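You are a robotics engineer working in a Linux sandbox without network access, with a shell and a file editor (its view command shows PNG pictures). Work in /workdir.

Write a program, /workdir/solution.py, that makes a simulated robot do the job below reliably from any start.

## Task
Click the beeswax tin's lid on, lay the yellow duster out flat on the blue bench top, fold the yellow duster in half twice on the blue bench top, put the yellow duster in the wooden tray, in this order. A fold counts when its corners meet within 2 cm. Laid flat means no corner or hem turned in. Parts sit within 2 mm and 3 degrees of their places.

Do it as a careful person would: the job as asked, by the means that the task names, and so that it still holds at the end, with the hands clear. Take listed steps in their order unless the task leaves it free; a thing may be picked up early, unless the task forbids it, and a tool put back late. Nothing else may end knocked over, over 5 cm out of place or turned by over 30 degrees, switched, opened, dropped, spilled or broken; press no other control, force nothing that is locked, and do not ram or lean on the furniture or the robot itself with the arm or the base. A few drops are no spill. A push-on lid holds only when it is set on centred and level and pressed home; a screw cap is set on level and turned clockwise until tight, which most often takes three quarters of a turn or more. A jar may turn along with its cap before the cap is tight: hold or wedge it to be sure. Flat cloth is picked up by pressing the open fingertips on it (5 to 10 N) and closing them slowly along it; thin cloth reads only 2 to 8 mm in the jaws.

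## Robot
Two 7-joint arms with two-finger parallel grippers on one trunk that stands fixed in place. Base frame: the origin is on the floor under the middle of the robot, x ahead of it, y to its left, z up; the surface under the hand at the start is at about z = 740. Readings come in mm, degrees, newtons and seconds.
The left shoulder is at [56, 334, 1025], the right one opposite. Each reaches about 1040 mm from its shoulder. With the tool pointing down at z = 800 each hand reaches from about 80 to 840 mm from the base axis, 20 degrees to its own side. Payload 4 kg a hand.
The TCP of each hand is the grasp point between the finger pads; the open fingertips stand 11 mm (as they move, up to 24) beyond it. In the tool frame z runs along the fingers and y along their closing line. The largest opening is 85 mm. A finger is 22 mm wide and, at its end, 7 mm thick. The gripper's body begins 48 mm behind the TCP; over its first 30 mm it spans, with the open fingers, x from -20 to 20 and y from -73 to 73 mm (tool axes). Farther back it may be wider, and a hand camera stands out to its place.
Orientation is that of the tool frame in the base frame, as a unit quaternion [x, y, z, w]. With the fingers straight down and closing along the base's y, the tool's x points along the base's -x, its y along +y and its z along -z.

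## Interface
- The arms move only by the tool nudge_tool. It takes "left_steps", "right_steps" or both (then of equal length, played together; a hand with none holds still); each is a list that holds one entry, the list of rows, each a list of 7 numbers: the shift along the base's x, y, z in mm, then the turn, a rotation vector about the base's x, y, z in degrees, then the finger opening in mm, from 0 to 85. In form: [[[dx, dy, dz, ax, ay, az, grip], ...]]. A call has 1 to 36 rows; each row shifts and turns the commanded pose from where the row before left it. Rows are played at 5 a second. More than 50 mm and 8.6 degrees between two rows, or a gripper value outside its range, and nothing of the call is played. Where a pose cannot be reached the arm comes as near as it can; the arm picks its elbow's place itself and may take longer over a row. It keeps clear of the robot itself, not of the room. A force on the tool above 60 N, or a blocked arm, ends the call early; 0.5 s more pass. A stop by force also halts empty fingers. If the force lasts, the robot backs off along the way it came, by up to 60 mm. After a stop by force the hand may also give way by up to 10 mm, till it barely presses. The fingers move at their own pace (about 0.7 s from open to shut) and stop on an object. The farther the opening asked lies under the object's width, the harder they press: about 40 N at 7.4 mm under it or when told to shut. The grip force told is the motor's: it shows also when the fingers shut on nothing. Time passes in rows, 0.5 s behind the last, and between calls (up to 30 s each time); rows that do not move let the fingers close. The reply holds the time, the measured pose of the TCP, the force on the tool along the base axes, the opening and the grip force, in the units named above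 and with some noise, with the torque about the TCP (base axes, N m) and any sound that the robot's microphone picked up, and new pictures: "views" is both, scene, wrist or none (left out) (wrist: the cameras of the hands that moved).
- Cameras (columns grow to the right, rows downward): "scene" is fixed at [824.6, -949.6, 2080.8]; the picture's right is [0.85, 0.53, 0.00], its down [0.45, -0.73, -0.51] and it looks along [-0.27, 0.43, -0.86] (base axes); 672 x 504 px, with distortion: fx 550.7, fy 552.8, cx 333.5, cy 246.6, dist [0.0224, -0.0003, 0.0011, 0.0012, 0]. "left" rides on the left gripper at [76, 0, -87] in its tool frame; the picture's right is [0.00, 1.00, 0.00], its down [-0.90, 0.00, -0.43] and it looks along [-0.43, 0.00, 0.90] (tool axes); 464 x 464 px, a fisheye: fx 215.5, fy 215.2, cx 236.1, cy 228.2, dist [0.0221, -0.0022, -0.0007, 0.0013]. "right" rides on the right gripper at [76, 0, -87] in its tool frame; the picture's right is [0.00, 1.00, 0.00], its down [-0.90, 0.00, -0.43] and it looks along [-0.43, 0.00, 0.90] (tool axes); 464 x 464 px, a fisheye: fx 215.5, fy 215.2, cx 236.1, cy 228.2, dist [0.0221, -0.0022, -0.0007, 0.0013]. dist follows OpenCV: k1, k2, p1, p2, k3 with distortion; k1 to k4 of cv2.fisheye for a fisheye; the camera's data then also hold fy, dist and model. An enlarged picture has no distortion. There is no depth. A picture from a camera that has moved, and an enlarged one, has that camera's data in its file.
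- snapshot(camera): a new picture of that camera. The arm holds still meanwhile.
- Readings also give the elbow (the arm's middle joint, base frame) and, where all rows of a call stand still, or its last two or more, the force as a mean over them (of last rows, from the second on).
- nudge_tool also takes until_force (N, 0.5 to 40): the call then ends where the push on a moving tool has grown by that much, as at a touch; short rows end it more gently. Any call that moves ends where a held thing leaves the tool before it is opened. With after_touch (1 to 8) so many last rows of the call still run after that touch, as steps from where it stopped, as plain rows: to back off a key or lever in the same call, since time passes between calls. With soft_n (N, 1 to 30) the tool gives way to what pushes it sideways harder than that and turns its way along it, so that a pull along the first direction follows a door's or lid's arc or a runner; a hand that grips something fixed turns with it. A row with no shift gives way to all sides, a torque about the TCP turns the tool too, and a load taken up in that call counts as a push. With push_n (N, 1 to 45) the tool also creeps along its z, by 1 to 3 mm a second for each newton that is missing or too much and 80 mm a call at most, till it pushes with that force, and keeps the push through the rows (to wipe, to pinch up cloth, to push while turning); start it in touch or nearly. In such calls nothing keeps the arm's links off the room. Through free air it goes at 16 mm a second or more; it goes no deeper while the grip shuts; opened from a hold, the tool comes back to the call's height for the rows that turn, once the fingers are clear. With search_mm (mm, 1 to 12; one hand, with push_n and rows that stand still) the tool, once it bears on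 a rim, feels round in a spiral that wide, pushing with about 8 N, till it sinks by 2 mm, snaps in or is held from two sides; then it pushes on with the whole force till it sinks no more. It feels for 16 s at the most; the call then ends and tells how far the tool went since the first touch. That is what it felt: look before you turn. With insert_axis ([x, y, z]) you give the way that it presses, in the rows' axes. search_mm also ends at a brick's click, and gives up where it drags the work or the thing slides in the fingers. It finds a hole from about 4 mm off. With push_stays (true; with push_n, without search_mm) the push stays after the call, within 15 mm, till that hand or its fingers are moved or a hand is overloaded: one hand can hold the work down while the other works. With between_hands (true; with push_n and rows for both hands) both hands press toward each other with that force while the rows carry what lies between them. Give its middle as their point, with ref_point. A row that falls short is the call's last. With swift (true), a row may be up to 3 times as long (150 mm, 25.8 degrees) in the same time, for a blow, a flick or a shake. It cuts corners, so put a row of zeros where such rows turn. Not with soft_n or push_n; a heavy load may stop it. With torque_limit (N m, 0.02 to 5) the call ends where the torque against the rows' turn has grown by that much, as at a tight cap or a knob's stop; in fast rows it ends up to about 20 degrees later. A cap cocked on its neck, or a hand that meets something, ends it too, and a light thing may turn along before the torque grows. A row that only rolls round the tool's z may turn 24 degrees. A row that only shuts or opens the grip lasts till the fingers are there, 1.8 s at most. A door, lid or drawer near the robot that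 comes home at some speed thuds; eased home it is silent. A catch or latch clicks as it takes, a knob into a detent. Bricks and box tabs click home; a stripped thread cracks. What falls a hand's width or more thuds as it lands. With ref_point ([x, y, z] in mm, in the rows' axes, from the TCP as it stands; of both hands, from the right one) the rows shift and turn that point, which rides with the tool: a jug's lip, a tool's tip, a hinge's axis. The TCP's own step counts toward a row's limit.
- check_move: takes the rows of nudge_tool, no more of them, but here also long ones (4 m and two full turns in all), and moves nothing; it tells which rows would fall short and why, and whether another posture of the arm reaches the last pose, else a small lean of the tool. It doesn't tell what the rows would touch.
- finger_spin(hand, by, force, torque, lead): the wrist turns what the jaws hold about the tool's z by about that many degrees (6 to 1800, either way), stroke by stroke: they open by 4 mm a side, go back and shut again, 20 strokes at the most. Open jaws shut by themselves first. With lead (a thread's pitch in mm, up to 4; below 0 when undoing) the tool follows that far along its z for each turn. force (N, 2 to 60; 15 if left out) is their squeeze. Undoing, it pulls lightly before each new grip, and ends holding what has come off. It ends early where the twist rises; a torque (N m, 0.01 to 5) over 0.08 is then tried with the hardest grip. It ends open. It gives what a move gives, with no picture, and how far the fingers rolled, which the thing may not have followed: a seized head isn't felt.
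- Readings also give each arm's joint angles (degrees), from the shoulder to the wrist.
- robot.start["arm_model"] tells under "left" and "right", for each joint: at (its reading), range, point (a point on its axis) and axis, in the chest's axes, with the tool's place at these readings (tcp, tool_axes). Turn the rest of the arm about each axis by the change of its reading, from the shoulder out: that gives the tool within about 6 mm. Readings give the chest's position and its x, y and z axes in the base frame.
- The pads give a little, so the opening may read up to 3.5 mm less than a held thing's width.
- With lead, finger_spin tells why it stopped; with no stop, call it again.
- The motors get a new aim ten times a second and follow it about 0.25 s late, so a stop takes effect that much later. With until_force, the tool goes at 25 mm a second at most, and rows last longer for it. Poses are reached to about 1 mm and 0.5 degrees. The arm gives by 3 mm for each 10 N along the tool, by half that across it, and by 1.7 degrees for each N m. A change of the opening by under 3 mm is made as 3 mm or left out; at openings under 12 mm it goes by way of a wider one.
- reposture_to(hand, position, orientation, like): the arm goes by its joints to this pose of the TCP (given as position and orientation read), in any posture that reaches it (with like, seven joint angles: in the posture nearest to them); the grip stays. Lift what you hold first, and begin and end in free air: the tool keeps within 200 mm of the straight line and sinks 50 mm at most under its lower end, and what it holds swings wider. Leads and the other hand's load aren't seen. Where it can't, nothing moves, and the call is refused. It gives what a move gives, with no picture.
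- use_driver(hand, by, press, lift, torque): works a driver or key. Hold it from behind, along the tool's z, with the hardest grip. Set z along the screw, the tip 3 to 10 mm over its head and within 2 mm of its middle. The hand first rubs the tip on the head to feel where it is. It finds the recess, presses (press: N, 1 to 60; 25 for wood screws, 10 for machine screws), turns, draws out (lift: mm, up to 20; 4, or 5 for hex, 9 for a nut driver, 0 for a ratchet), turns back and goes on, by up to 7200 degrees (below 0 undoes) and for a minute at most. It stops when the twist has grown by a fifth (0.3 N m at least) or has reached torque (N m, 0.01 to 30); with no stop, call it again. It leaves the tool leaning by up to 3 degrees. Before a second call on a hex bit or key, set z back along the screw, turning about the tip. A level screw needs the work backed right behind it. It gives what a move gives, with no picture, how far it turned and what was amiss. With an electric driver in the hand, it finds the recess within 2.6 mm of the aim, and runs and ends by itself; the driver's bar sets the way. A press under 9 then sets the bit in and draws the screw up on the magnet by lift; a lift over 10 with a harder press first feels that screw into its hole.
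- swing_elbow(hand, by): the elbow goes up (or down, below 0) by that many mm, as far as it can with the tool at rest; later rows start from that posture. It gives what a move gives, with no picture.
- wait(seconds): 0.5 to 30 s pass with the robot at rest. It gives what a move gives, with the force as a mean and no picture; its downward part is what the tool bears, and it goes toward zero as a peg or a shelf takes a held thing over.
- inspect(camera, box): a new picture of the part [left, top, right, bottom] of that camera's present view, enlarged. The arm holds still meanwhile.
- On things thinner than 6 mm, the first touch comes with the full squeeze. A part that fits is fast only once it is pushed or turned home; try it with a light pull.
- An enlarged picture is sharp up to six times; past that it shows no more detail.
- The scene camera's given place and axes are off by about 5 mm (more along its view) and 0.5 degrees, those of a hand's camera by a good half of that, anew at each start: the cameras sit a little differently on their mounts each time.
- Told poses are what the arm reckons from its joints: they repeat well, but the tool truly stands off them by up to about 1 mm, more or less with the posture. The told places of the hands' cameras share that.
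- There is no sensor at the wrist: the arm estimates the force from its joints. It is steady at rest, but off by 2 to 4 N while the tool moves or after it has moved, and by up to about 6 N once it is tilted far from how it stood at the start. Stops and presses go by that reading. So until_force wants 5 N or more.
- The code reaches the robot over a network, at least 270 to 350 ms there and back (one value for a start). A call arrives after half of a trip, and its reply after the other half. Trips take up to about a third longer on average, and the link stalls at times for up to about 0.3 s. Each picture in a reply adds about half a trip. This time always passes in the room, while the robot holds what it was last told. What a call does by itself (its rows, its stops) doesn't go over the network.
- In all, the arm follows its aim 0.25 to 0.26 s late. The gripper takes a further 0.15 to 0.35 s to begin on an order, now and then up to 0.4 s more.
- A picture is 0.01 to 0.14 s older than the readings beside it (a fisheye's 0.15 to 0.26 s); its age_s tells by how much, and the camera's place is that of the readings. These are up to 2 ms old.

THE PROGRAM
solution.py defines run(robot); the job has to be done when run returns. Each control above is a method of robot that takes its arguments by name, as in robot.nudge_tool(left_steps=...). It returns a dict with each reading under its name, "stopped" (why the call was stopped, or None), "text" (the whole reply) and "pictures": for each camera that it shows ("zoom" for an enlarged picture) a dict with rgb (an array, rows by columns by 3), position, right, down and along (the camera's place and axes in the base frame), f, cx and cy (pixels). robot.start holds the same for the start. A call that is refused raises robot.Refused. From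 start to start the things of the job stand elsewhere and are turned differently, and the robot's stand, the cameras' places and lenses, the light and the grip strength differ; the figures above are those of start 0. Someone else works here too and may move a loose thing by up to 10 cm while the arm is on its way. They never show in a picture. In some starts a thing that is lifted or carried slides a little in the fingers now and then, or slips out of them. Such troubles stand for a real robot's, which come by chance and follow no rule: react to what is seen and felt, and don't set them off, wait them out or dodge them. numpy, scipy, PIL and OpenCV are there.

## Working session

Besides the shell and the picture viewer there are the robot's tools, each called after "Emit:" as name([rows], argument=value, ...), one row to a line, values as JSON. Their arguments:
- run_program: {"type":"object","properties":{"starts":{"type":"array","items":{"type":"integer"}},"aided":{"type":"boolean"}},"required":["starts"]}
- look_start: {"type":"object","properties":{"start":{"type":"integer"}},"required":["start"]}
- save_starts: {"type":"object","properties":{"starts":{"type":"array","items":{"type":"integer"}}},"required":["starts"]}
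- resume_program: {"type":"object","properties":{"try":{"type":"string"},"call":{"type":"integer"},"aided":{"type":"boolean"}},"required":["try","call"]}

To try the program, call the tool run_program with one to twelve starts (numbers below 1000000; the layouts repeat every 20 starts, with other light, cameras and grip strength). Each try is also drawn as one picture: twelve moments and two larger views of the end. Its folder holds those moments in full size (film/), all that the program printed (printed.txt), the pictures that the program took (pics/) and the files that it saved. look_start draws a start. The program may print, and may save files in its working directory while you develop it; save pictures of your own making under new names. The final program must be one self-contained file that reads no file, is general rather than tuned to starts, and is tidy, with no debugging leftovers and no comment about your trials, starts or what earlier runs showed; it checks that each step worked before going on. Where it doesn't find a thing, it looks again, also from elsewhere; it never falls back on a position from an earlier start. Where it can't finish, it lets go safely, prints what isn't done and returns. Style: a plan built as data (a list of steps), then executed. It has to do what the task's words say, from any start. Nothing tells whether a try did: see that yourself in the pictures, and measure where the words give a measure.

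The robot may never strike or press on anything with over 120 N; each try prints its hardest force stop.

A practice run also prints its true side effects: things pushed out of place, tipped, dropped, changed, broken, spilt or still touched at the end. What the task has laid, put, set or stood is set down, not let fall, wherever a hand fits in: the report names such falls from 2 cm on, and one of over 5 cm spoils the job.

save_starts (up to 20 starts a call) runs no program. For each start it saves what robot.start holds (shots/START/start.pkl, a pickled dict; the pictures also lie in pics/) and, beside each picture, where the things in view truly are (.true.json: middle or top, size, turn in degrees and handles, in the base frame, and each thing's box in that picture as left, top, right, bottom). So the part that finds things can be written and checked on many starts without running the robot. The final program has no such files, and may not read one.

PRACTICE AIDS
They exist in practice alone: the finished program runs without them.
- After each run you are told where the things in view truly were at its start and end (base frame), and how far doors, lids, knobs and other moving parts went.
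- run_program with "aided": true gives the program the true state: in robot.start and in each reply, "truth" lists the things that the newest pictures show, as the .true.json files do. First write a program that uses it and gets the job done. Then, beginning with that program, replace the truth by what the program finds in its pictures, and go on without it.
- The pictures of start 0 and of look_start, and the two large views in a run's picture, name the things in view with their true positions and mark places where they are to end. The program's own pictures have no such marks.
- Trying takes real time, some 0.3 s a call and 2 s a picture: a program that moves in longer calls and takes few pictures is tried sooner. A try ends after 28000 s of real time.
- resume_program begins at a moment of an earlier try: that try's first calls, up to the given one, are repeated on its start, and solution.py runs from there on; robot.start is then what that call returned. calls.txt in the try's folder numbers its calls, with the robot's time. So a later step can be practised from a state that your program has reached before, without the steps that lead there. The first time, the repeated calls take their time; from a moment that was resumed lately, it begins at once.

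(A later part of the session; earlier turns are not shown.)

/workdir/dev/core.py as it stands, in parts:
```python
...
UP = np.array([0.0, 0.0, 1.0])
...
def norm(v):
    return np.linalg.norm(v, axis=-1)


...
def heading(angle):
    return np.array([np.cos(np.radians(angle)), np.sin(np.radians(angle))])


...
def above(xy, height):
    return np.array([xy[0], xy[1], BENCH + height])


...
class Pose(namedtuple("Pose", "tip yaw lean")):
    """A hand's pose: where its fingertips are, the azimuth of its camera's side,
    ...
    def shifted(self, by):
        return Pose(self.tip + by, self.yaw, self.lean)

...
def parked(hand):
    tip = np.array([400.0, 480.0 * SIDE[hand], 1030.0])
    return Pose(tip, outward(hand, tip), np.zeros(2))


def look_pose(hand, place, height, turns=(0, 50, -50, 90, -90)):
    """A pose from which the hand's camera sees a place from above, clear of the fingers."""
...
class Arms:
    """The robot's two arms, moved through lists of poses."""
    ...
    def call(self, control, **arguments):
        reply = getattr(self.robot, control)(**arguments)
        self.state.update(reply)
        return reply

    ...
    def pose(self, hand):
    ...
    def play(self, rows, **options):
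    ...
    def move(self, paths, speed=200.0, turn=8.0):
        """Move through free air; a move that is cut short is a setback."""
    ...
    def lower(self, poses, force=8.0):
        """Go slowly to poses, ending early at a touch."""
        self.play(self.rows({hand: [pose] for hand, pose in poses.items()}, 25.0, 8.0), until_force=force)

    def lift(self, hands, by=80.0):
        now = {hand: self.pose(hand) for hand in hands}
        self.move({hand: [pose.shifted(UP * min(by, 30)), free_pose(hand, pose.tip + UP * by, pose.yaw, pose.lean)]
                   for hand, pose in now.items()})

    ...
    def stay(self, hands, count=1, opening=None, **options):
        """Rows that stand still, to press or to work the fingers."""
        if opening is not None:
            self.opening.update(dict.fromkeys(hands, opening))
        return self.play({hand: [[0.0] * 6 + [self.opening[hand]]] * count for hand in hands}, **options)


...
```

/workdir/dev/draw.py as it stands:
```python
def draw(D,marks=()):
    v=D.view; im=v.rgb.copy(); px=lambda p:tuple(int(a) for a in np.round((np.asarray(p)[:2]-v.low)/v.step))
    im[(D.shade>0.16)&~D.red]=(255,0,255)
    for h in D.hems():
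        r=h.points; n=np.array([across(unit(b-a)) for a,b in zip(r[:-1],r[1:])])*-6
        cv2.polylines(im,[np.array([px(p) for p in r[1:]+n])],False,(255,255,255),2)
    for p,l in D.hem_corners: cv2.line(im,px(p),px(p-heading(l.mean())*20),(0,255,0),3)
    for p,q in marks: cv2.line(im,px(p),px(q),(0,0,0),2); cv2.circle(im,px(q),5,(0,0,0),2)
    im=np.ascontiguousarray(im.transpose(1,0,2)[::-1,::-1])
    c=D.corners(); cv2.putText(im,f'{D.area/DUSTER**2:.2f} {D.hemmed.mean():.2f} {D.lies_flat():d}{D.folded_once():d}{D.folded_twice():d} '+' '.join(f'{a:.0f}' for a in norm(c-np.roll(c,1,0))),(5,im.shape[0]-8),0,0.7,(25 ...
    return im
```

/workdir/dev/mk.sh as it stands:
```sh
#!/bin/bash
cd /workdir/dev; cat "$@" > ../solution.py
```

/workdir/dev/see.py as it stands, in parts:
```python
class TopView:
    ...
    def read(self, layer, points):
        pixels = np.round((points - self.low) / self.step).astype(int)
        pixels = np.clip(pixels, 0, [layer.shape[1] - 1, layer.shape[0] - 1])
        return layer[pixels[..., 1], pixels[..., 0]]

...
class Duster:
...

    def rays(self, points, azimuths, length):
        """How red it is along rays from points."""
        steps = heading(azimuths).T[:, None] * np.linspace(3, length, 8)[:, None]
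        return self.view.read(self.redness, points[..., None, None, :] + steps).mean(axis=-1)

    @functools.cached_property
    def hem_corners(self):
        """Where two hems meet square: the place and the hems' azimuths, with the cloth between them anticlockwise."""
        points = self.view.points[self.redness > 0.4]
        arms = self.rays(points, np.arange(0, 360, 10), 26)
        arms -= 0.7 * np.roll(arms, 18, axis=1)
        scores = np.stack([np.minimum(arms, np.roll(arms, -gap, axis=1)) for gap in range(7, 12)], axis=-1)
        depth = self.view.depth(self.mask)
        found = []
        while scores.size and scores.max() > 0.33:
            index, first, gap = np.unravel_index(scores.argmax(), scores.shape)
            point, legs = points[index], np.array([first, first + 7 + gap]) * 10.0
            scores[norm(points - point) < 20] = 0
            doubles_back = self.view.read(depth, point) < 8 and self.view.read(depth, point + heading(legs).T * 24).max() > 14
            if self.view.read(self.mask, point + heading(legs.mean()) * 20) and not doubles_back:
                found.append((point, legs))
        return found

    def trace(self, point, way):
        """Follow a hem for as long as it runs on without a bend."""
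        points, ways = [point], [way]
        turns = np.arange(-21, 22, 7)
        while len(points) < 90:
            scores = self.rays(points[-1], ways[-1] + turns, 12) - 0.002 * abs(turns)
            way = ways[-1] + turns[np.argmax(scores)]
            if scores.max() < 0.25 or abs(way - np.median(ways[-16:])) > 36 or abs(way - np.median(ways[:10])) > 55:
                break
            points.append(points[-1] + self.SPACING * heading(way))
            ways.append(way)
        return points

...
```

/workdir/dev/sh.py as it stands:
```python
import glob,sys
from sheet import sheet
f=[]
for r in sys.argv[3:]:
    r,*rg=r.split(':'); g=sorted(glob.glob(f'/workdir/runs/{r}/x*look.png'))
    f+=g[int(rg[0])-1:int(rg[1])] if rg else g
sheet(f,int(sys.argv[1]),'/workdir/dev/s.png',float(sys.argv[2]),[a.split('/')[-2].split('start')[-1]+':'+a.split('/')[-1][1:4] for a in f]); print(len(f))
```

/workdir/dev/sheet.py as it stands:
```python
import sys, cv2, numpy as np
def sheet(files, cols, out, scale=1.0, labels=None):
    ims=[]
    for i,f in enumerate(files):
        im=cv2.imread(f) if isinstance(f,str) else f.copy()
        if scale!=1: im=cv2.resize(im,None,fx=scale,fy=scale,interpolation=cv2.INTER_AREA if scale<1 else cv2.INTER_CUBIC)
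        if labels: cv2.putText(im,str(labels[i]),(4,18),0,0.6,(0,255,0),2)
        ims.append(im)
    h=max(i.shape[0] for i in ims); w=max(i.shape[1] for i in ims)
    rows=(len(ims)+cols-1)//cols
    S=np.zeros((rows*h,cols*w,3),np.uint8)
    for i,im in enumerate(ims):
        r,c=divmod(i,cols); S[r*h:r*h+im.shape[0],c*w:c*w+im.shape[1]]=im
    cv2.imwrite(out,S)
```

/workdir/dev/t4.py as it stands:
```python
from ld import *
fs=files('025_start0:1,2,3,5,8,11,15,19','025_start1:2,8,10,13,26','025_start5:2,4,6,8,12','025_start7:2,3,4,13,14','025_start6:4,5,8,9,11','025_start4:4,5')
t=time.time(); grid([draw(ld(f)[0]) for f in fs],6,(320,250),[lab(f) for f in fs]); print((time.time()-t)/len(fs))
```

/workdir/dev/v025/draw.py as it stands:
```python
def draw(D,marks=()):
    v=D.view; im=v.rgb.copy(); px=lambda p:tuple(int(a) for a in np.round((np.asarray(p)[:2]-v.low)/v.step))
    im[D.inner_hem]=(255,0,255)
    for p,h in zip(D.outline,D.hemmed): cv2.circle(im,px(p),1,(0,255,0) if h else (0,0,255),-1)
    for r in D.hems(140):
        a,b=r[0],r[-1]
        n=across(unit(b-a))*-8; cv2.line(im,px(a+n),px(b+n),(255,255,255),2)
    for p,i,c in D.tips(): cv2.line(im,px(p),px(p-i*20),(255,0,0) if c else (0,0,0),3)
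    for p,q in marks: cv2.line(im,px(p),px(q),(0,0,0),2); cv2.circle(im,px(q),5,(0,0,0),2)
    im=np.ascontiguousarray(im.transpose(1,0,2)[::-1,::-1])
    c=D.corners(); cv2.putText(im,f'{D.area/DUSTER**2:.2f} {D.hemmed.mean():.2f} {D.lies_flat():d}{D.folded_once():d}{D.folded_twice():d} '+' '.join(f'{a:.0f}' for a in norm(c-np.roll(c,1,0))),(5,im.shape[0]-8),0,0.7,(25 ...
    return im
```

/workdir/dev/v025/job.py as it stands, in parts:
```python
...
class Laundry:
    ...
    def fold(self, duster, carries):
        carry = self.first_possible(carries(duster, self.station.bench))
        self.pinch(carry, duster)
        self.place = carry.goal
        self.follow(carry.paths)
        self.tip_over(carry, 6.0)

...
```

```bash
cd /workdir/runs; tail -3 023_start7/calls.txt; sed -n '125,132p' 023_start7/calls.txt; ls 024_start7; head -30 024_start7/log.txt | cut -c1-260; grep -n "def run" -A25 024_start7/solution.py | head -60
```

```text
173 323.9 s nudge_tool
174 325.1 s nudge_tool
175 325.5 s snapshot
125 232.7 s snapshot
126 235.1 s nudge_tool
127 238.0 s nudge_tool
128 241.2 s nudge_tool
129 241.6 s snapshot
130 242.3 s inspect
131 242.9 s inspect
132 243.5 s inspect
calls.txt
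film
film.png
log.txt
pics
printed.txt
solution.py
x001_look.pkl
x001_look.png
x002_f2wp.pkl
x002_f2wp.png
x003_f2hang.pkl
x003_f2hang.png
x004_f2down.pkl
x004_f2down.png
x005_look.pkl
x005_look.png
x006_f2end.pkl
x006_f2end.png
x007_Twp.pkl
x007_Twp.png
x008_Tpinch.pkl
x008_Tpinch.png
x009_Thang.pkl
x009_Thang.png
x010_Trim.pkl
x010_Trim.png
x011_Tdown.pkl
x011_Tdown.png
x012_Tend.pkl
x012_Tend.png
x013_Tend.pkl
x013_Tend.png
[resumed] t=244.7 #1 real=1513 l:[351.5, 300.0, 1032.8] F[0.3, -2.3, -0.1] g85.2/0.0 r:[349.6, -298.9, 1032.4] F[-1.5, 0.7, -1.2] g85.2/0.1 [  2   0  -3 110   0  71  -6] [-26   0 -32 109   0  71  -6]
   cloth [[459, -167, 742], [471, -170, 741], [476, 166, 741], [465, 161, 750]] 759.0 0.51
[look] t=249.3 #5 real=1524 l:[399.6, 478.9, 1053.4] F[0.1, -0.5, 0.4] g85.2/0.0 r:[473.5, -85.7, 1064.6] F[-1.3, 0.3, -0.7] g85.2/0.1 [-14   9  12  96  -2  75   2] [  5  30 -44  72  20  86 -16]
   cloth [[459, -167, 742], [471, -170, 741], [476, 166, 741], [465, 161, 750]] 759.0 0.51
   SEEN area 0.52 hemmed 0.67 inner 0 flat False [330.8 161.6 338.5 165.9] [ 463.6 -165.3  625.2 -169.   633.8  169.4  467.9  165.4]
   strip [459.2   0.1] [-0. -1.] [ 1. -0.] 168.3417391979384
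[gpinch] t=255.0 #11 real=1537 l:[399.4, 480.9, 1052.6] F[1.0, -0.9, -0.3] g85.2/0.0 r:[543.2, 0.0, 778.7] F[-0.7, 0.5, -1.1] g80.1/0.0 [-14   9  12  95  -2  76   2] [ 21  56 -27  73  27  57 -53]
[gpinch] t=256.3 #12 real=1539 l:[399.5, 480.8, 1052.7] F[1.0, -0.8, -0.3] g85.2/0.1 r:[543.1, -0.6, 765.0] F[-0.4, 0.8, 0.1] g80.1/0.1 [-14   9  12  95  -2  76   2] [ 21  57 -26  74  28  54 -54]
[gpinch] t=258.1 #13 real=1544 l:[399.4, 480.8, 1052.8] F[1.3, -0.9, -0.2] g85.2/0.0 r:[544.0, -0.2, 754.3] F[-2.0, -0.3, 5.7] g80.7/1.4 [-14   9  12  95  -2  76   2] [ 21  58 -26  75  28  53 -54]
   right load offset 6 tilt -0.12 -0.11 -0.11 pos err [0.8 0.7]
[gpinch] t=263.8 #14 real=1574 l:[399.3, 480.8, 1052.8] F[0.7, -0.6, -0.3] g85.2/0.1 r:[545.4, -0.8, 766.0] F[-1.1, -2.1, 6.6] g4.5/20.6 [-14   9  12  95  -2  76   2] [ 21  57 -26  74  27  54 -53]
   saved x002_f2wp
   cloth [[458, -128, 742], [470, -131, 741], [477, 133, 741], [466, 128, 750]] 782.0 0.4
   MOVED [ 39.  39. -33. -33.]
   check: every row is in reach
   can True
[follow] t=268.8 #18 real=1608 l:[399.5, 480.8, 1052.6] F[-0.1, 0.1, 1.3] g85.2/0.1 r:[291.4, -0.2, 938.3] F[-0.7, -0.3, -0.3] g4.5/21.2 [-14   9  12  95  -2  76   2] [  83   22   38  105  -16   58 -128]
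   saved x003_f2hang
   cloth [[287, 83, 785], [287, 65, 776], [292, 68, 773], [316, 70, 780]] 947.0 0.06
[follow] t=274.0 #21 real=1643 l:[399.5, 480.8, 1052.7] F[0.7, -0.2, 1.1] g85.2/0.0 r:[560.7, -0.6, 773.4] F[-1.6, 0.1, 0.0] g4.5/20.7 [-14   9  12  95  -2  76   2] [  47   57   28   71  -27   58 -105]
   saved x004_f2down
   cloth [[431, 89, 746], [426, 70, 746], [425, 69, 745], [427, 75, 746]] 788.0 0.23
[gfold2] t=276.2 #23 real=1656 l:[399.5, 480.8, 1052.7] F[0.8, -0.3, 1.0] g85.2/0.1 r:[560.2, -0.2, 774.0] F[-1.4, 0.3, 0.0] g34.5/0.1 [-14   9  12  95  -2  76   2] [  47   57   28   72  -27   58 -105]
[gfold2] t=278.2 #24 real=1665 l:[399.5, 480.8, 1052.7] F[0.2, -0.2, 1.1] g85.2/0.0 r:[611.0, -0.4, 864.0] F[0.4, -1.0, -2.2] g34.5/0.0 [-14   9  12  95  -2  76   2] [  42   56   29   54  -25   75 -108]
[look] t=280.8 #25 real=1668 l:[400.4, 480.2, 1052.5] F[0.3, -0.6, 0.8] g85.2/0.1 r:[461.3, -36.0, 1063.5] F[0.4, -1.3, 0.0] g85.2/0.2 [-14   9  12  95  -2  76   2] [  6  38 -62  68  33  92 -25]
   cloth [[431, 89, 746], [426, 70, 746], [425, 69, 745], [427, 75, 746]] 768.0 0.27
   SEEN area 0.27 hemmed 0.54 inner 0 flat False [178.9 159.5 166.4 159.5] [438.4 -88.4 597.4 -75.9 594.9  90.4 435.4  90.4]
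   DIST ['10:20', '20:21', '21:2', '30:15', '31:5', '32:6']
   saved x006_f2end
   sides [ 0.  0. 10. 10.]
966:def run(robot):
967-    J=resumed(robot); A=J.arms; xtruth(J)
968-    D=J.look(); note_duster(D)
969-    D=gfold2(J,D)
970-    gtray(J,D,heading(0))
```

```bash
cd /workdir/dev
cat > xp.py <<'E'

import time
np.set_printoptions(precision=1, suppress=True, linewidth=200)
LOG=open('log.txt','w')
def log(*a): print(*a,file=LOG,flush=True)
def own(A):
    for t in A.state.get('truth') or []:
        if t['name']=='yellow duster': return np.array(t['own_corners'],float),t['top_z']
    return np.full((4,3),np.nan),0
def st(A,tag,hands):
    L=A.state
    log(f"  [{tag}] t={L['time']} real={time.time()%10000:.0f}",*[f"{h[0]}:{L[h+'_position']} lean {np.round(A.pose(h).lean,2).tolist()} F{L[h+'_force']} T{L[h+'_ft_torque']} g{L[h+'_finger_gap']}/{L[h+'_grip_force']}" for h in hands],L['stopped'] or '')
def ext(o): return np.interp(o,[0,44,60,80,85],[24.3,22,19,13,11])
def press(A,poses,opening,force):
    for h in poses: A.opening[h]=opening
    A.move({h:[p.shifted(UP*50),p.shifted(UP*14)] for h,p in poses.items()},[300,120],16); st(A,'hover',poses)
    A.lower({h:p.shifted(UP*(ext(opening)-23+1.5)) for h,p in poses.items()},10.0)
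    A.stay(poses,5,push_n=force); st(A,'pressed',poses)
def close(A,hands,profile,force):
    A.play({h:[[0,0,0.1*(-1)**i,0,0,0,g] for i,g in enumerate(profile)] for h in hands},push_n=force)
    for h in hands: A.opening[h]=profile[-1]
    st(A,'closed',hands)
def run(robot):
    A=Arms(robot); H='right'
    A.move({H:[look_pose(H,np.array([545.,0]),200.)],'left':[parked('left')]},300,16)
    A.call('snapshot',camera=H); c,_=own(A); log(c)
    FAST=[0]*6
    slow=lambda o:[o-4,o-8,o-12,o-16,o-21,o-26]+[0]*5
    for off,o,f,prof in [(-50,80,7,FAST),(50,80,15,FAST),(0,60,7,slow(60)),(-83,60,15,slow(60)),(83,60,4,FAST),(-17,60,7,FAST),(17,60,25,FAST)]:
        try:
            c0,_=own(A); p=np.array([c0[:,0].mean()+80,c0[:,1].mean()+off])
            log('TEST',off,o,f,'slow' if prof[0] else 'fast')
            press(A,{H:Pose(above(p,0),0.0,np.zeros(2))},o,f)
            close(A,[H],prof,f)
            A.call('snapshot',camera=H); c1,top=own(A); log('   MOVED y',(c1-c0)[:,1],'x',(c1-c0)[:,0],'top',top)
            A.stay([H],2,push_n=5); close(A,[H],[o]*5,5); A.lift([H],50)
            c2,top=own(A); log('   AFTER y',(c2-c0)[:,1],'x',(c2-c0)[:,0],'top',top)
        except (Setback,robot.Refused) as e: log('ERR',e)
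E
./mk.sh core.py xp.py
```

```text
(no output)
```

Emit:
resume_program(try="023_start7", call=129, aided=true)

```text
start 7: the program ran to its end; ended at 353 s after 58 calls; force stops 0; side effects: none; picture: runs/026_start7/film.png
truly, at the start (base frame, mm): beeswax tin middle [493.0, 283.0, 754.0], turned -9.0 degrees; beeswax lid middle [410.0, 443.0, 745.0], turned 58.0 degrees; yellow duster middle [425.0, -65.0, 759.0], its own corners [[462.0, -10.0, 741.0], [544.0, -85.0, 741.0], [397.0, -27.0, 789.0], [397.0, 20.0, 741.0]], 22% lying open; blue bench top top [628.0, -10.0, 740.0], turned -90.0 degrees; duster tray top [491.0, -460.0, 745.0], turned -91.0 degrees; pink t-shirt middle [798.0, 425.0, 776.0], its own corners (two of the hem, then the upper outer ends) [[728.0, 423.0, 746.0], [789.0, 424.0, 746.0], [828.0, 329.0, 745.0], [741.0, 506.0, 749.0]], the middle of its top edge [883.0, 427.0, 747.0], 19% lying open; wash basket middle [793.0, 420.0, 777.0], turned -90.0 degrees
truly, at the end (base frame, mm): beeswax tin middle [493.0, 283.0, 754.0], turned -9.0 degrees; beeswax lid middle [410.0, 443.0, 745.0], turned 58.0 degrees; yellow duster middle [537.0, 5.0, 746.0], its own corners [[447.0, -129.0, 741.0], [472.0, -149.0, 741.0], [447.0, 133.0, 741.0], [447.0, 134.0, 746.0]], 46% lying open; blue bench top top [628.0, -10.0, 740.0], turned -90.0 degrees; duster tray top [491.0, -460.0, 745.0], turned -91.0 degrees
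```

```bash
cd /workdir/runs; cat $(ls -d 0* | tail -1)/log.txt
```

```text
[[ 459. -167.  742.]
 [ 471. -170.  741.]
 [ 476.  166.  741.]
 [ 465.  161.  750.]]
TEST -50 80 7 fast
  [hover] t=246.7 real=9942 r:[547.9, -52.9, 776.4] lean [0.0, 0.0] F[-1.1, 0.3, -0.1] T[-0.1, -0.08, 0.01] g80.1/0.0 
  [pressed] t=250.5 real=9953 r:[548.6, -51.9, 753.8] lean [0.34, 0.0] F[-2.8, 0.7, 7.1] T[-0.44, 0.01, 0.07] g81.6/3.1 
  [closed] t=257.3 real=9986 r:[550.1, -52.3, 765.8] lean [0.57, 0.23] F[0.1, -0.6, 7.0] T[-0.07, 0.06, -0.12] g4.5/6.4 
   MOVED y [ 27.  28. -32. -32.] x [8. 9. 3. 4.] top 779.0
  [closed] t=261.9 real=8 r:[548.0, -51.9, 754.1] lean [0.34, -0.0] F[-0.1, -1.3, 3.3] T[0.13, 0.15, 0.03] g81.3/1.1 
   AFTER y [  8.   8. -17. -17.] x [-3. -1.  1.  2.] top 773.0
TEST 50 80 15 fast
  [hover] t=265.1 real=15 r:[547.4, 42.4, 776.4] lean [-0.46, -0.0] F[-0.2, -0.4, 0.1] T[0.01, 0.1, 0.16] g80.7/0.0 
  [pressed] t=268.7 real=30 r:[547.9, 44.3, 753.2] lean [0.57, -0.11] F[-2.9, -0.8, 14.2] T[-0.34, -0.01, 0.07] g83.1/6.3 
  [closed] t=273.2 real=67 r:[551.0, 44.4, 765.7] lean [0.57, 0.34] F[-0.7, -2.2, 15.2] T[-0.13, 0.0, -0.02] g10.8/20.6 
   MOVED y [ 20.  15. -25. -25.] x [ 3.  3.  5. 13.] top 776.0
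  [closed] t=277.6 real=98 r:[547.6, 43.4, 754.2] lean [0.11, 0.11] F[-1.5, -0.3, 5.0] T[-0.31, -0.04, 0.15] g81.3/1.2 
   AFTER y [23. 15.  0.  0.] x [ 1.  3. -2.  8.] top 772.0
TEST 0 60 7 slow
  [hover] t=280.4 real=105 r:[550.7, 2.7, 777.6] lean [0.11, 0.11] F[-0.8, -0.2, -0.5] T[-0.02, -0.05, 0.06] g60.0/0.2 
  [pressed] t=284.1 real=122 r:[550.4, 2.4, 760.3] lean [0.0, -0.11] F[-1.6, -1.0, 6.3] T[-0.04, -0.16, 0.07] g60.9/1.4 
  [closed] t=287.9 real=148 r:[551.5, 3.7, 766.2] lean [0.23, 0.11] F[-0.4, 0.2, 6.6] T[0.0, 0.0, -0.17] g9.3/20.0 
   MOVED y [  5.   1. -25. -27.] x [  1.   1. -12. -13.] top 779.0
  [closed] t=292.2 real=176 r:[550.2, 2.9, 760.2] lean [0.11, -0.11] F[-1.8, -1.1, 5.5] T[0.08, -0.16, 0.16] g60.3/1.1 
   AFTER y [  3.  -1. -10. -12.] x [  0.   1. -22. -22.] top 770.0
TEST -83 60 15 slow
  [hover] t=295.1 real=185 r:[538.9, -85.6, 777.2] lean [-0.11, -0.23] F[-0.2, -0.8, -0.1] T[0.04, 0.05, 0.0] g60.0/0.1 
  [pressed] t=298.6 real=197 r:[540.1, -85.1, 759.9] lean [0.23, -0.0] F[-4.3, -2.3, 15.8] T[-0.21, 0.16, 0.12] g62.4/4.6 
  [closed] t=302.4 real=216 r:[543.0, -86.0, 765.8] lean [0.57, 0.0] F[-0.8, -4.0, 14.9] T[-0.06, 0.07, -0.17] g12.3/20.4 
   MOVED y [4. 6. 0. 0.] x [7. 9. 0. 0.] top 766.0
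  [closed] t=306.8 real=239 r:[540.6, -85.4, 760.5] lean [0.34, 0.12] F[-1.1, -0.6, 5.5] T[-0.14, 0.05, 0.02] g61.2/1.0 
   AFTER y [-10. -10.   0.   0.] x [-2.  0.  0.  0.] top 763.0
TEST 83 60 4 fast
  [hover] t=309.9 real=245 r:[538.6, 76.0, 777.5] lean [-0.34, -0.11] F[-1.7, 0.1, -0.6] T[-0.08, -0.18, 0.01] g60.3/0.0 
  [pressed] t=313.4 real=255 r:[539.2, 75.4, 760.5] lean [-0.23, 0.11] F[-2.4, 0.4, 4.3] T[-0.17, -0.09, 0.12] g60.9/1.3 
  [closed] t=317.1 real=272 r:[540.8, 75.4, 766.7] lean [0.34, 0.11] F[-0.5, 0.1, 4.8] T[-0.32, 0.0, 0.0] g12.0/19.8 
   MOVED y [  0.   0. -25. -23.] x [-1.  0.  3.  3.] top 778.0
  [closed] t=321.6 real=292 r:[539.8, 75.6, 760.7] lean [0.23, 0.23] F[-1.6, -0.6, 5.2] T[-0.18, -0.02, 0.05] g60.3/0.9 
   AFTER y [  0.   0. -15.  -5.] x [-1.  0. -4. -3.] top 763.0
TEST -17 60 7 fast
  [hover] t=324.6 real=300 r:[536.1, -29.6, 776.9] lean [-0.11, -0.11] F[-1.7, 0.2, -0.4] T[-0.17, -0.15, 0.05] g60.0/0.1 
  [pressed] t=328.0 real=315 r:[537.5, -28.9, 760.4] lean [-0.0, -0.11] F[-3.7, -1.2, 7.3] T[-0.14, -0.16, 0.21] g60.9/1.8 
  [closed] t=331.9 real=331 r:[539.9, -29.2, 765.7] lean [0.11, 0.0] F[-0.4, -1.2, 7.6] T[0.03, -0.13, -0.09] g12.3/19.1 
   MOVED y [20. 16.  1. -2.] x [1. 1. 0. 1.] top 773.0
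  [closed] t=336.2 real=350 r:[537.5, -29.6, 760.5] lean [0.34, -0.11] F[-2.5, 0.0, 5.2] T[-0.18, -0.06, 0.13] g60.9/0.8 
   AFTER y [5. 1. 3. 1.] x [-1. -1. -1.  0.] top 763.0
TEST 17 60 25 fast
  [hover] t=338.9 real=357 r:[536.7, 7.2, 777.2] lean [-0.23, 0.11] F[-0.7, 0.2, 0.0] T[-0.15, -0.09, 0.13] g60.3/0.1 
  [pressed] t=342.4 real=372 r:[538.5, 9.0, 759.0] lean [0.69, -0.12] F[-5.2, -2.5, 23.6] T[-0.41, -0.16, 0.07] g63.6/8.8 
  [closed] t=346.9 real=401 r:[541.7, 9.4, 766.0] lean [1.15, 0.46] F[-1.5, -1.4, 25.2] T[-0.36, 0.1, -0.05] g6.9/12.3 
   MOVED y [19. 20.  0. -2.] x [1. 2. 1. 0.] top 784.0
  [closed] t=351.9 real=434 r:[536.5, 6.7, 760.2] lean [0.34, 0.11] F[-1.6, -0.6, 5.4] T[-0.2, 0.11, 0.11] g60.9/1.5 
   AFTER y [9. 8. 6. 6.] x [-6. -1. -1. -3.] top 764.0
```

```bash
cd /workdir/runs; for s in 4 5 6 7; do echo == $s; awk '/SEEN.*(once 1|twice 1)/{p=1;n=0} p{print} /SEEN/&&!/once 1/&&!/twice 1/{if(p){getline;print};p=0}' 025_start$s/log.txt | grep -E 'SEEN|cloth|CARRY|\[pinch|\[follow|\[tip_over|SETBACK' | sed -E -e 's/ real=[0-9]*//' -e 's/ \[[-0-9 ]*\] \[[-0-9 ]*\]$//' -e 's/ [lr]:\[[0-9.]*, -?[0-9.]*, 10[56][0-9.]*\] F\[[^]]*\] g[0-9.\/]*//'| cut -c1-200; done | head -120; cd ../dev; python3 sh.py 6 0.55 025_start4:14:15 025_start4:30:31 025_start5:28:31 025_start7:30:31
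```

```text
== 4
   SEEN x014_look #294 area 0.50 hemmed 0.69 flaps [20, 17] flat 0 once 1 twice 0 [331.3 151.8 325.  173.6] [ 471.2 -270.2  622.  -253.   629.4   71.9  456.2   60.8]
   cloth [[470, -268, 741], [458, 63, 748], [478, 84, 741], [464, -252, 752]] top 768.0 open 0.49 DIST [331, 30, 336, 20, 352, 315]
   CARRY over True right bite [ 532.6 -101.6] az 93 yaw 3 lean [0. 0.] -> [510. -60. 752.] yaw -90;
[pinch] t=579.2 #300 r:[533.3, -99.7, 765.9] F[1.1, 1.2, 6.8] g3.6/10.0
[pinch] t=580.8 #301 r:[532.7, -100.5, 766.2] F[0.5, 1.5, 3.6] g3.6/9.7
[follow] t=588.1 #302 r:[510.3, -61.7, 773.8] F[-0.7, -0.2, 2.2] g3.9/12.2
[tip_over] t=589.6 #303 r:[510.1, -61.6, 772.6] F[-1.6, -0.4, 0.2] g31.9/0.0
[tip_over] t=591.4 #304 r:[554.6, -62.2, 859.0] F[0.6, 0.7, -1.6] g31.9/0.0
   SEEN x015_look #307 area 0.26 hemmed 0.55 flaps [51, 13] flat 0 once 0 twice 0 [149.9 168.  141.9 186.2] [ 359.2 -135.9  527.2 -138.   551.4    1.8  365.6   13.8]
   cloth [[363, 5, 747], [366, 18, 741], [366, 7, 741], [414, 10, 761]] top 773.0 open 0.26 DIST [15, 11, 52, 53, 7, 53]
   SEEN x030_look #562 area 0.51 hemmed 0.68 flaps [17] flat 0 once 1 twice 0 [329.6 163.7 322.6 161.2] [ 455.4 -258.9  618.4 -244.4  590.6   76.9  429.6   69.6]
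   cloth [[456, -259, 741], [468, -260, 748], [434, 73, 747], [431, 71, 747]] top 756.0 open 0.5 DIST [14, 335, 4, 331, 333, 333]
   CARRY over True right bite [519.2 -88.6] az 94 yaw 4 lean [0. 0.] -> [510. -60. 752.] yaw -90;
[pinch] t=1138.2 #568 r:[520.5, -88.2, 766.1] F[-1.9, -0.3, 8.4] g3.9/12.1
[follow] t=1148.8 #569 r:[508.4, -60.2, 770.1] F[-0.8, -0.6, 2.9] g3.6/36.9
[tip_over] t=1150.5 #570 r:[508.3, -60.1, 769.0] F[1.2, -0.4, -1.3] g31.6/0.2
[tip_over] t=1152.4 #571 r:[552.6, -60.0, 855.3] F[0.4, 2.2, -2.5] g31.6/0.0
   SEEN x031_look #574 area 0.26 hemmed 0.57 flaps [28] flat 0 once 0 twice 0 [171.7 139.7 155.9 156.8] [ 415.2 -158.4  553.6 -140.   558.8   15.8  402.1   12.8]
   cloth [[401, 15, 741], [402, 14, 748], [396, 8, 741], [371, -31, 741]] top 768.0 open 0.26 DIST [7, 11, 46, 55, 9, 55]
== 5
   SEEN x028_look #548 area 0.50 hemmed 0.69 flaps [] flat 0 once 1 twice 0 [340.7 147.2 337.7 166.8] [ 396.2 -194.8  543.4 -193.4  561.9  143.8  395.2  145.9]
   cloth [[395, 145, 741], [400, 142, 743], [397, -192, 742], [399, -186, 741]] top 767.0 open 0.48 DIST [6, 334, 6, 331, 337, 328]
   CARRY over True right bite [467.7 -24.2] az 90 yaw 0 lean [0. 0.] -> [530. -60. 752.] yaw -90;
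[pinch] t=1138.3 #554 r:[468.8, -22.1, 766.2] F[1.3, 2.0, 7.7] g3.7/11.2
[pinch] t=1140.0 #555 r:[467.8, -22.8, 766.8] F[0.7, 1.4, 2.1] g3.7/10.7
[follow] t=1147.5 #556 r:[530.0, -60.2, 776.5] F[-0.3, 1.5, 5.4] g3.7/34.8
[tip_over] t=1150.1 #557 r:[531.4, -60.0, 777.8] F[0.8, 1.6, 1.0] g31.3/0.0
[tip_over] t=1152.2 #558 r:[574.6, -60.3, 861.1] F[-0.4, 2.0, 1.7] g31.3/0.0
   SEEN x029_look #561 area 0.27 hemmed 0.54 flaps [] flat 0 once 0 twice 1 [167.9 158.4 161.3 170.6] [ 411.1 -153.8  568.8 -139.5  566.9   21.8  396.6   13.5]
   cloth [[401, 14, 742], [403, 1, 741], [398, 13, 743], [398, 3, 742]] top 768.0 open 0.25 DIST [13, 13, 10, 11, 3, 5]
   cloth [[401, 14, 742], [403, 1, 741], [398, 13, 743], [398, 3, 742]] top 768.0 open 0.25 DIST [13, 13, 10, 11, 3, 5]
   CARRY over True right bite [517.9 -59.5] az -179 yaw 91 lean [-0.  0.] -> [ 486.4 -399.   756. ] yaw -4;
[pinch] t=1172.5 #569 r:[518.8, -58.4, 767.8] F[2.8, 0.4, 9.6] g10.9/34.8
[follow] t=1176.0 #570 r:[499.7, -193.8, 933.6] F[0.3, 1.7, -0.5] g8.8/28.1
[follow] t=1180.0 #572 r:[486.4, -398.4, 778.7] F[1.0, 2.7, -0.1] g8.8/28.6
[tip_over] t=1181.7 #573 r:[486.1, -398.8, 778.4] F[1.7, 2.3, -0.8] g36.7/0.2
[tip_over] t=1183.6 #574 r:[482.0, -444.6, 868.5] F[0.9, 1.2, 0.8] g36.7/0.0
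   SEEN x030_look #582 area 0.35 hemmed 0.32 flaps [40, 11] flat 0 once 0 twice 0 [216.9 151.6 297.8  51.8] [ 415.7 -398.1  557.  -452.9  500.8 -160.5  455.  -184.8]
   cloth [[503, -163, 741], [565, -269, 754], [575, -296, 747], [475, -185, 756]] top 808.0 open 0.28 DIST [123, 30, 150, 39, 151, 123]
== 6
== 7
   SEEN x030_look #581 area 0.50 hemmed 0.67 flaps [17, 14] flat 0 once 1 twice 0 [350.5 144.9 347.7 150.6] [ 424.1 -212.9  568.8 -205.4  553.6  141.9  403.1  136.9]
   cloth [[424, -210, 748], [405, 103, 770], [400, 138, 741], [407, -199, 741]] top 770.0 open 0.48 DIST [314, 46, 337, 21, 349, 303]
   CARRY over True right bite [476.9 -34.2] az 93 yaw 3 lean [0. 0.] -> [530. -60. 752.] yaw -90;
[pinch] t=1146.6 #587 r:[478.1, -35.3, 766.8] F[-2.6, -2.1, 8.2] g3.3/20.8
[follow] t=1153.5 #588 r:[530.1, -58.0, 772.8] F[-0.9, 1.6, 4.2] g3.6/21.1
[tip_over] t=1156.1 #589 r:[531.5, -58.3, 773.6] F[-0.5, 0.2, -0.4] g31.2/0.1
[tip_over] t=1158.0 #590 r:[573.6, -58.9, 857.3] F[-0.9, 0.4, -2.6] g31.2/0.1
   SEEN x031_look #593 area 0.27 hemmed 0.57 flaps [37] flat 0 once 0 twice 0 [150.2 162.1 134.  202.2] [ 411.4 -162.8  565.7 -113.   561.    20.9  363.1  -20.5]
   cloth [[401, 0, 754], [396, 1, 741], [360, -19, 743], [393, 3, 742]] top 784.0 open 0.27 DIST [14, 41, 40, 15, 47, 4]
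10
```

View /workdir/dev/s.png

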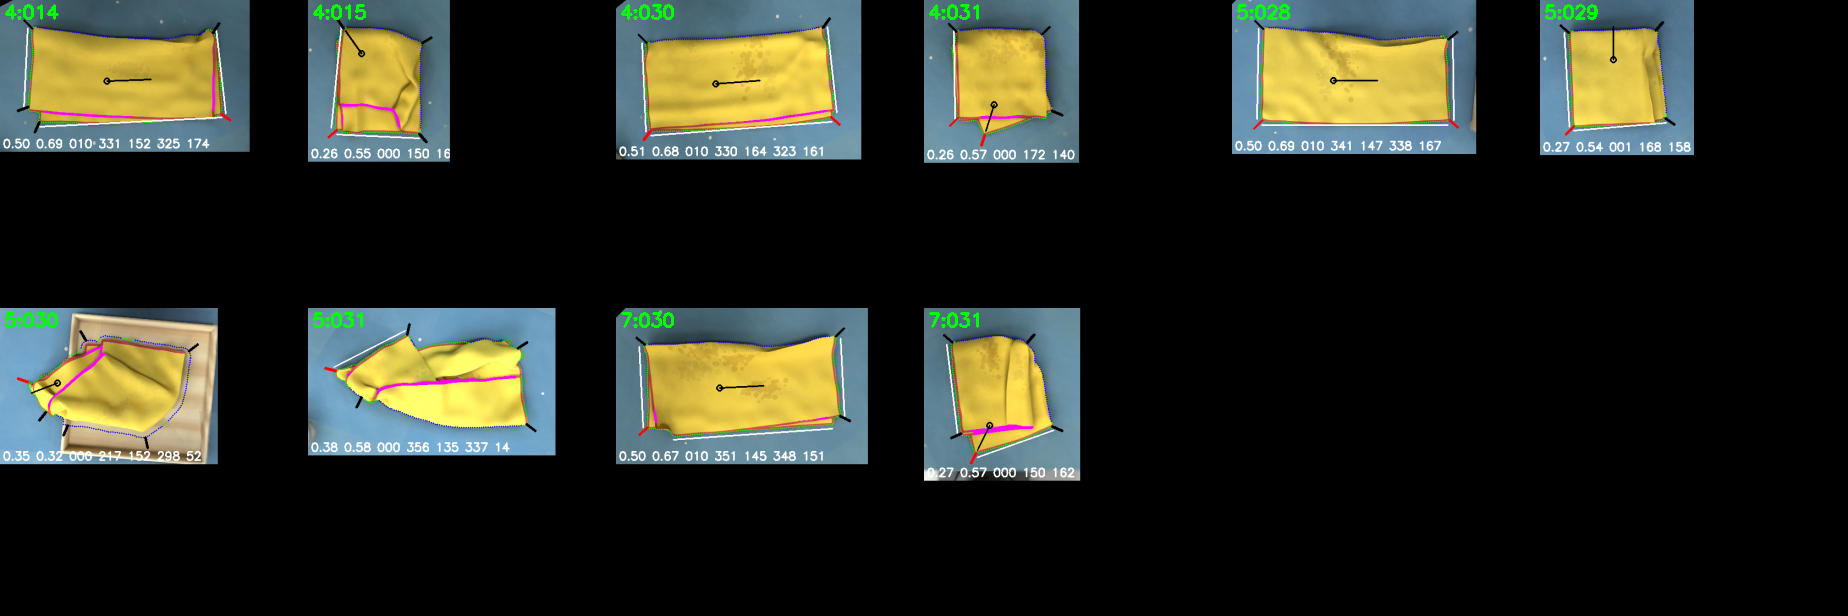

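```bash
cd /workdir/dev
python3 - <<'E'
import re
s=open('see.py').read()
a=s.index('    def rays(self'); b=s.index('    def trace(self')
s=s[:a]+'''    def rays(self, points, azimuths, length):
        """How red it is at steps along rays from points."""
        steps = heading(azimuths).T[:, None] * np.linspace(3, length, 8)[:, None]
        return self.view.read(self.redness, points[..., None, None, :] + steps)

    @functools.cached_property
    def hem_corners(self):
        """Where two hems meet square: the place and the hems' azimuths, with the cloth between them anticlockwise."""
        points = self.view.points[self.redness > 0.4]
        reds = np.sort(self.rays(points, np.arange(0, 360, 10), 26), axis=-1)
        arms = reds[..., :3].mean(axis=-1) - 0.8 * np.roll(reds[..., 1:7].mean(axis=-1), 18, axis=1)
        scores = np.stack([np.minimum(arms, np.roll(arms, -gap, axis=1)) for gap in range(7, 12)], axis=-1)
        depth = self.view.depth(self.mask)
        found = []
        while scores.size and scores.max() > 0.3:
            index, first, gap = np.unravel_index(scores.argmax(), scores.shape)
            point, legs = points[index], np.array([first, first + 7 + gap]) * 10.0
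            scores[norm(points - point) < 20] = 0
            doubles_back = self.view.read(depth, point) < 8 and self.view.read(depth, point + heading(legs).T * 24).max() > 14
            if self.view.read(self.mask, point + heading(legs.mean()) * 20) and not doubles_back:
                found.append((point, legs))
        return found

'''+s[b:]
s=s.replace("scores = self.rays(points[-1], ways[-1] + turns, 12) - 0.002","scores = self.rays(points[-1], ways[-1] + turns, 12).mean(axis=-1) - 0.002")
open('see.py','w').write(s)
E
./mk.sh core.py see.py draw.py; python3 t4.py
```

```text
0.30094060897827146
```

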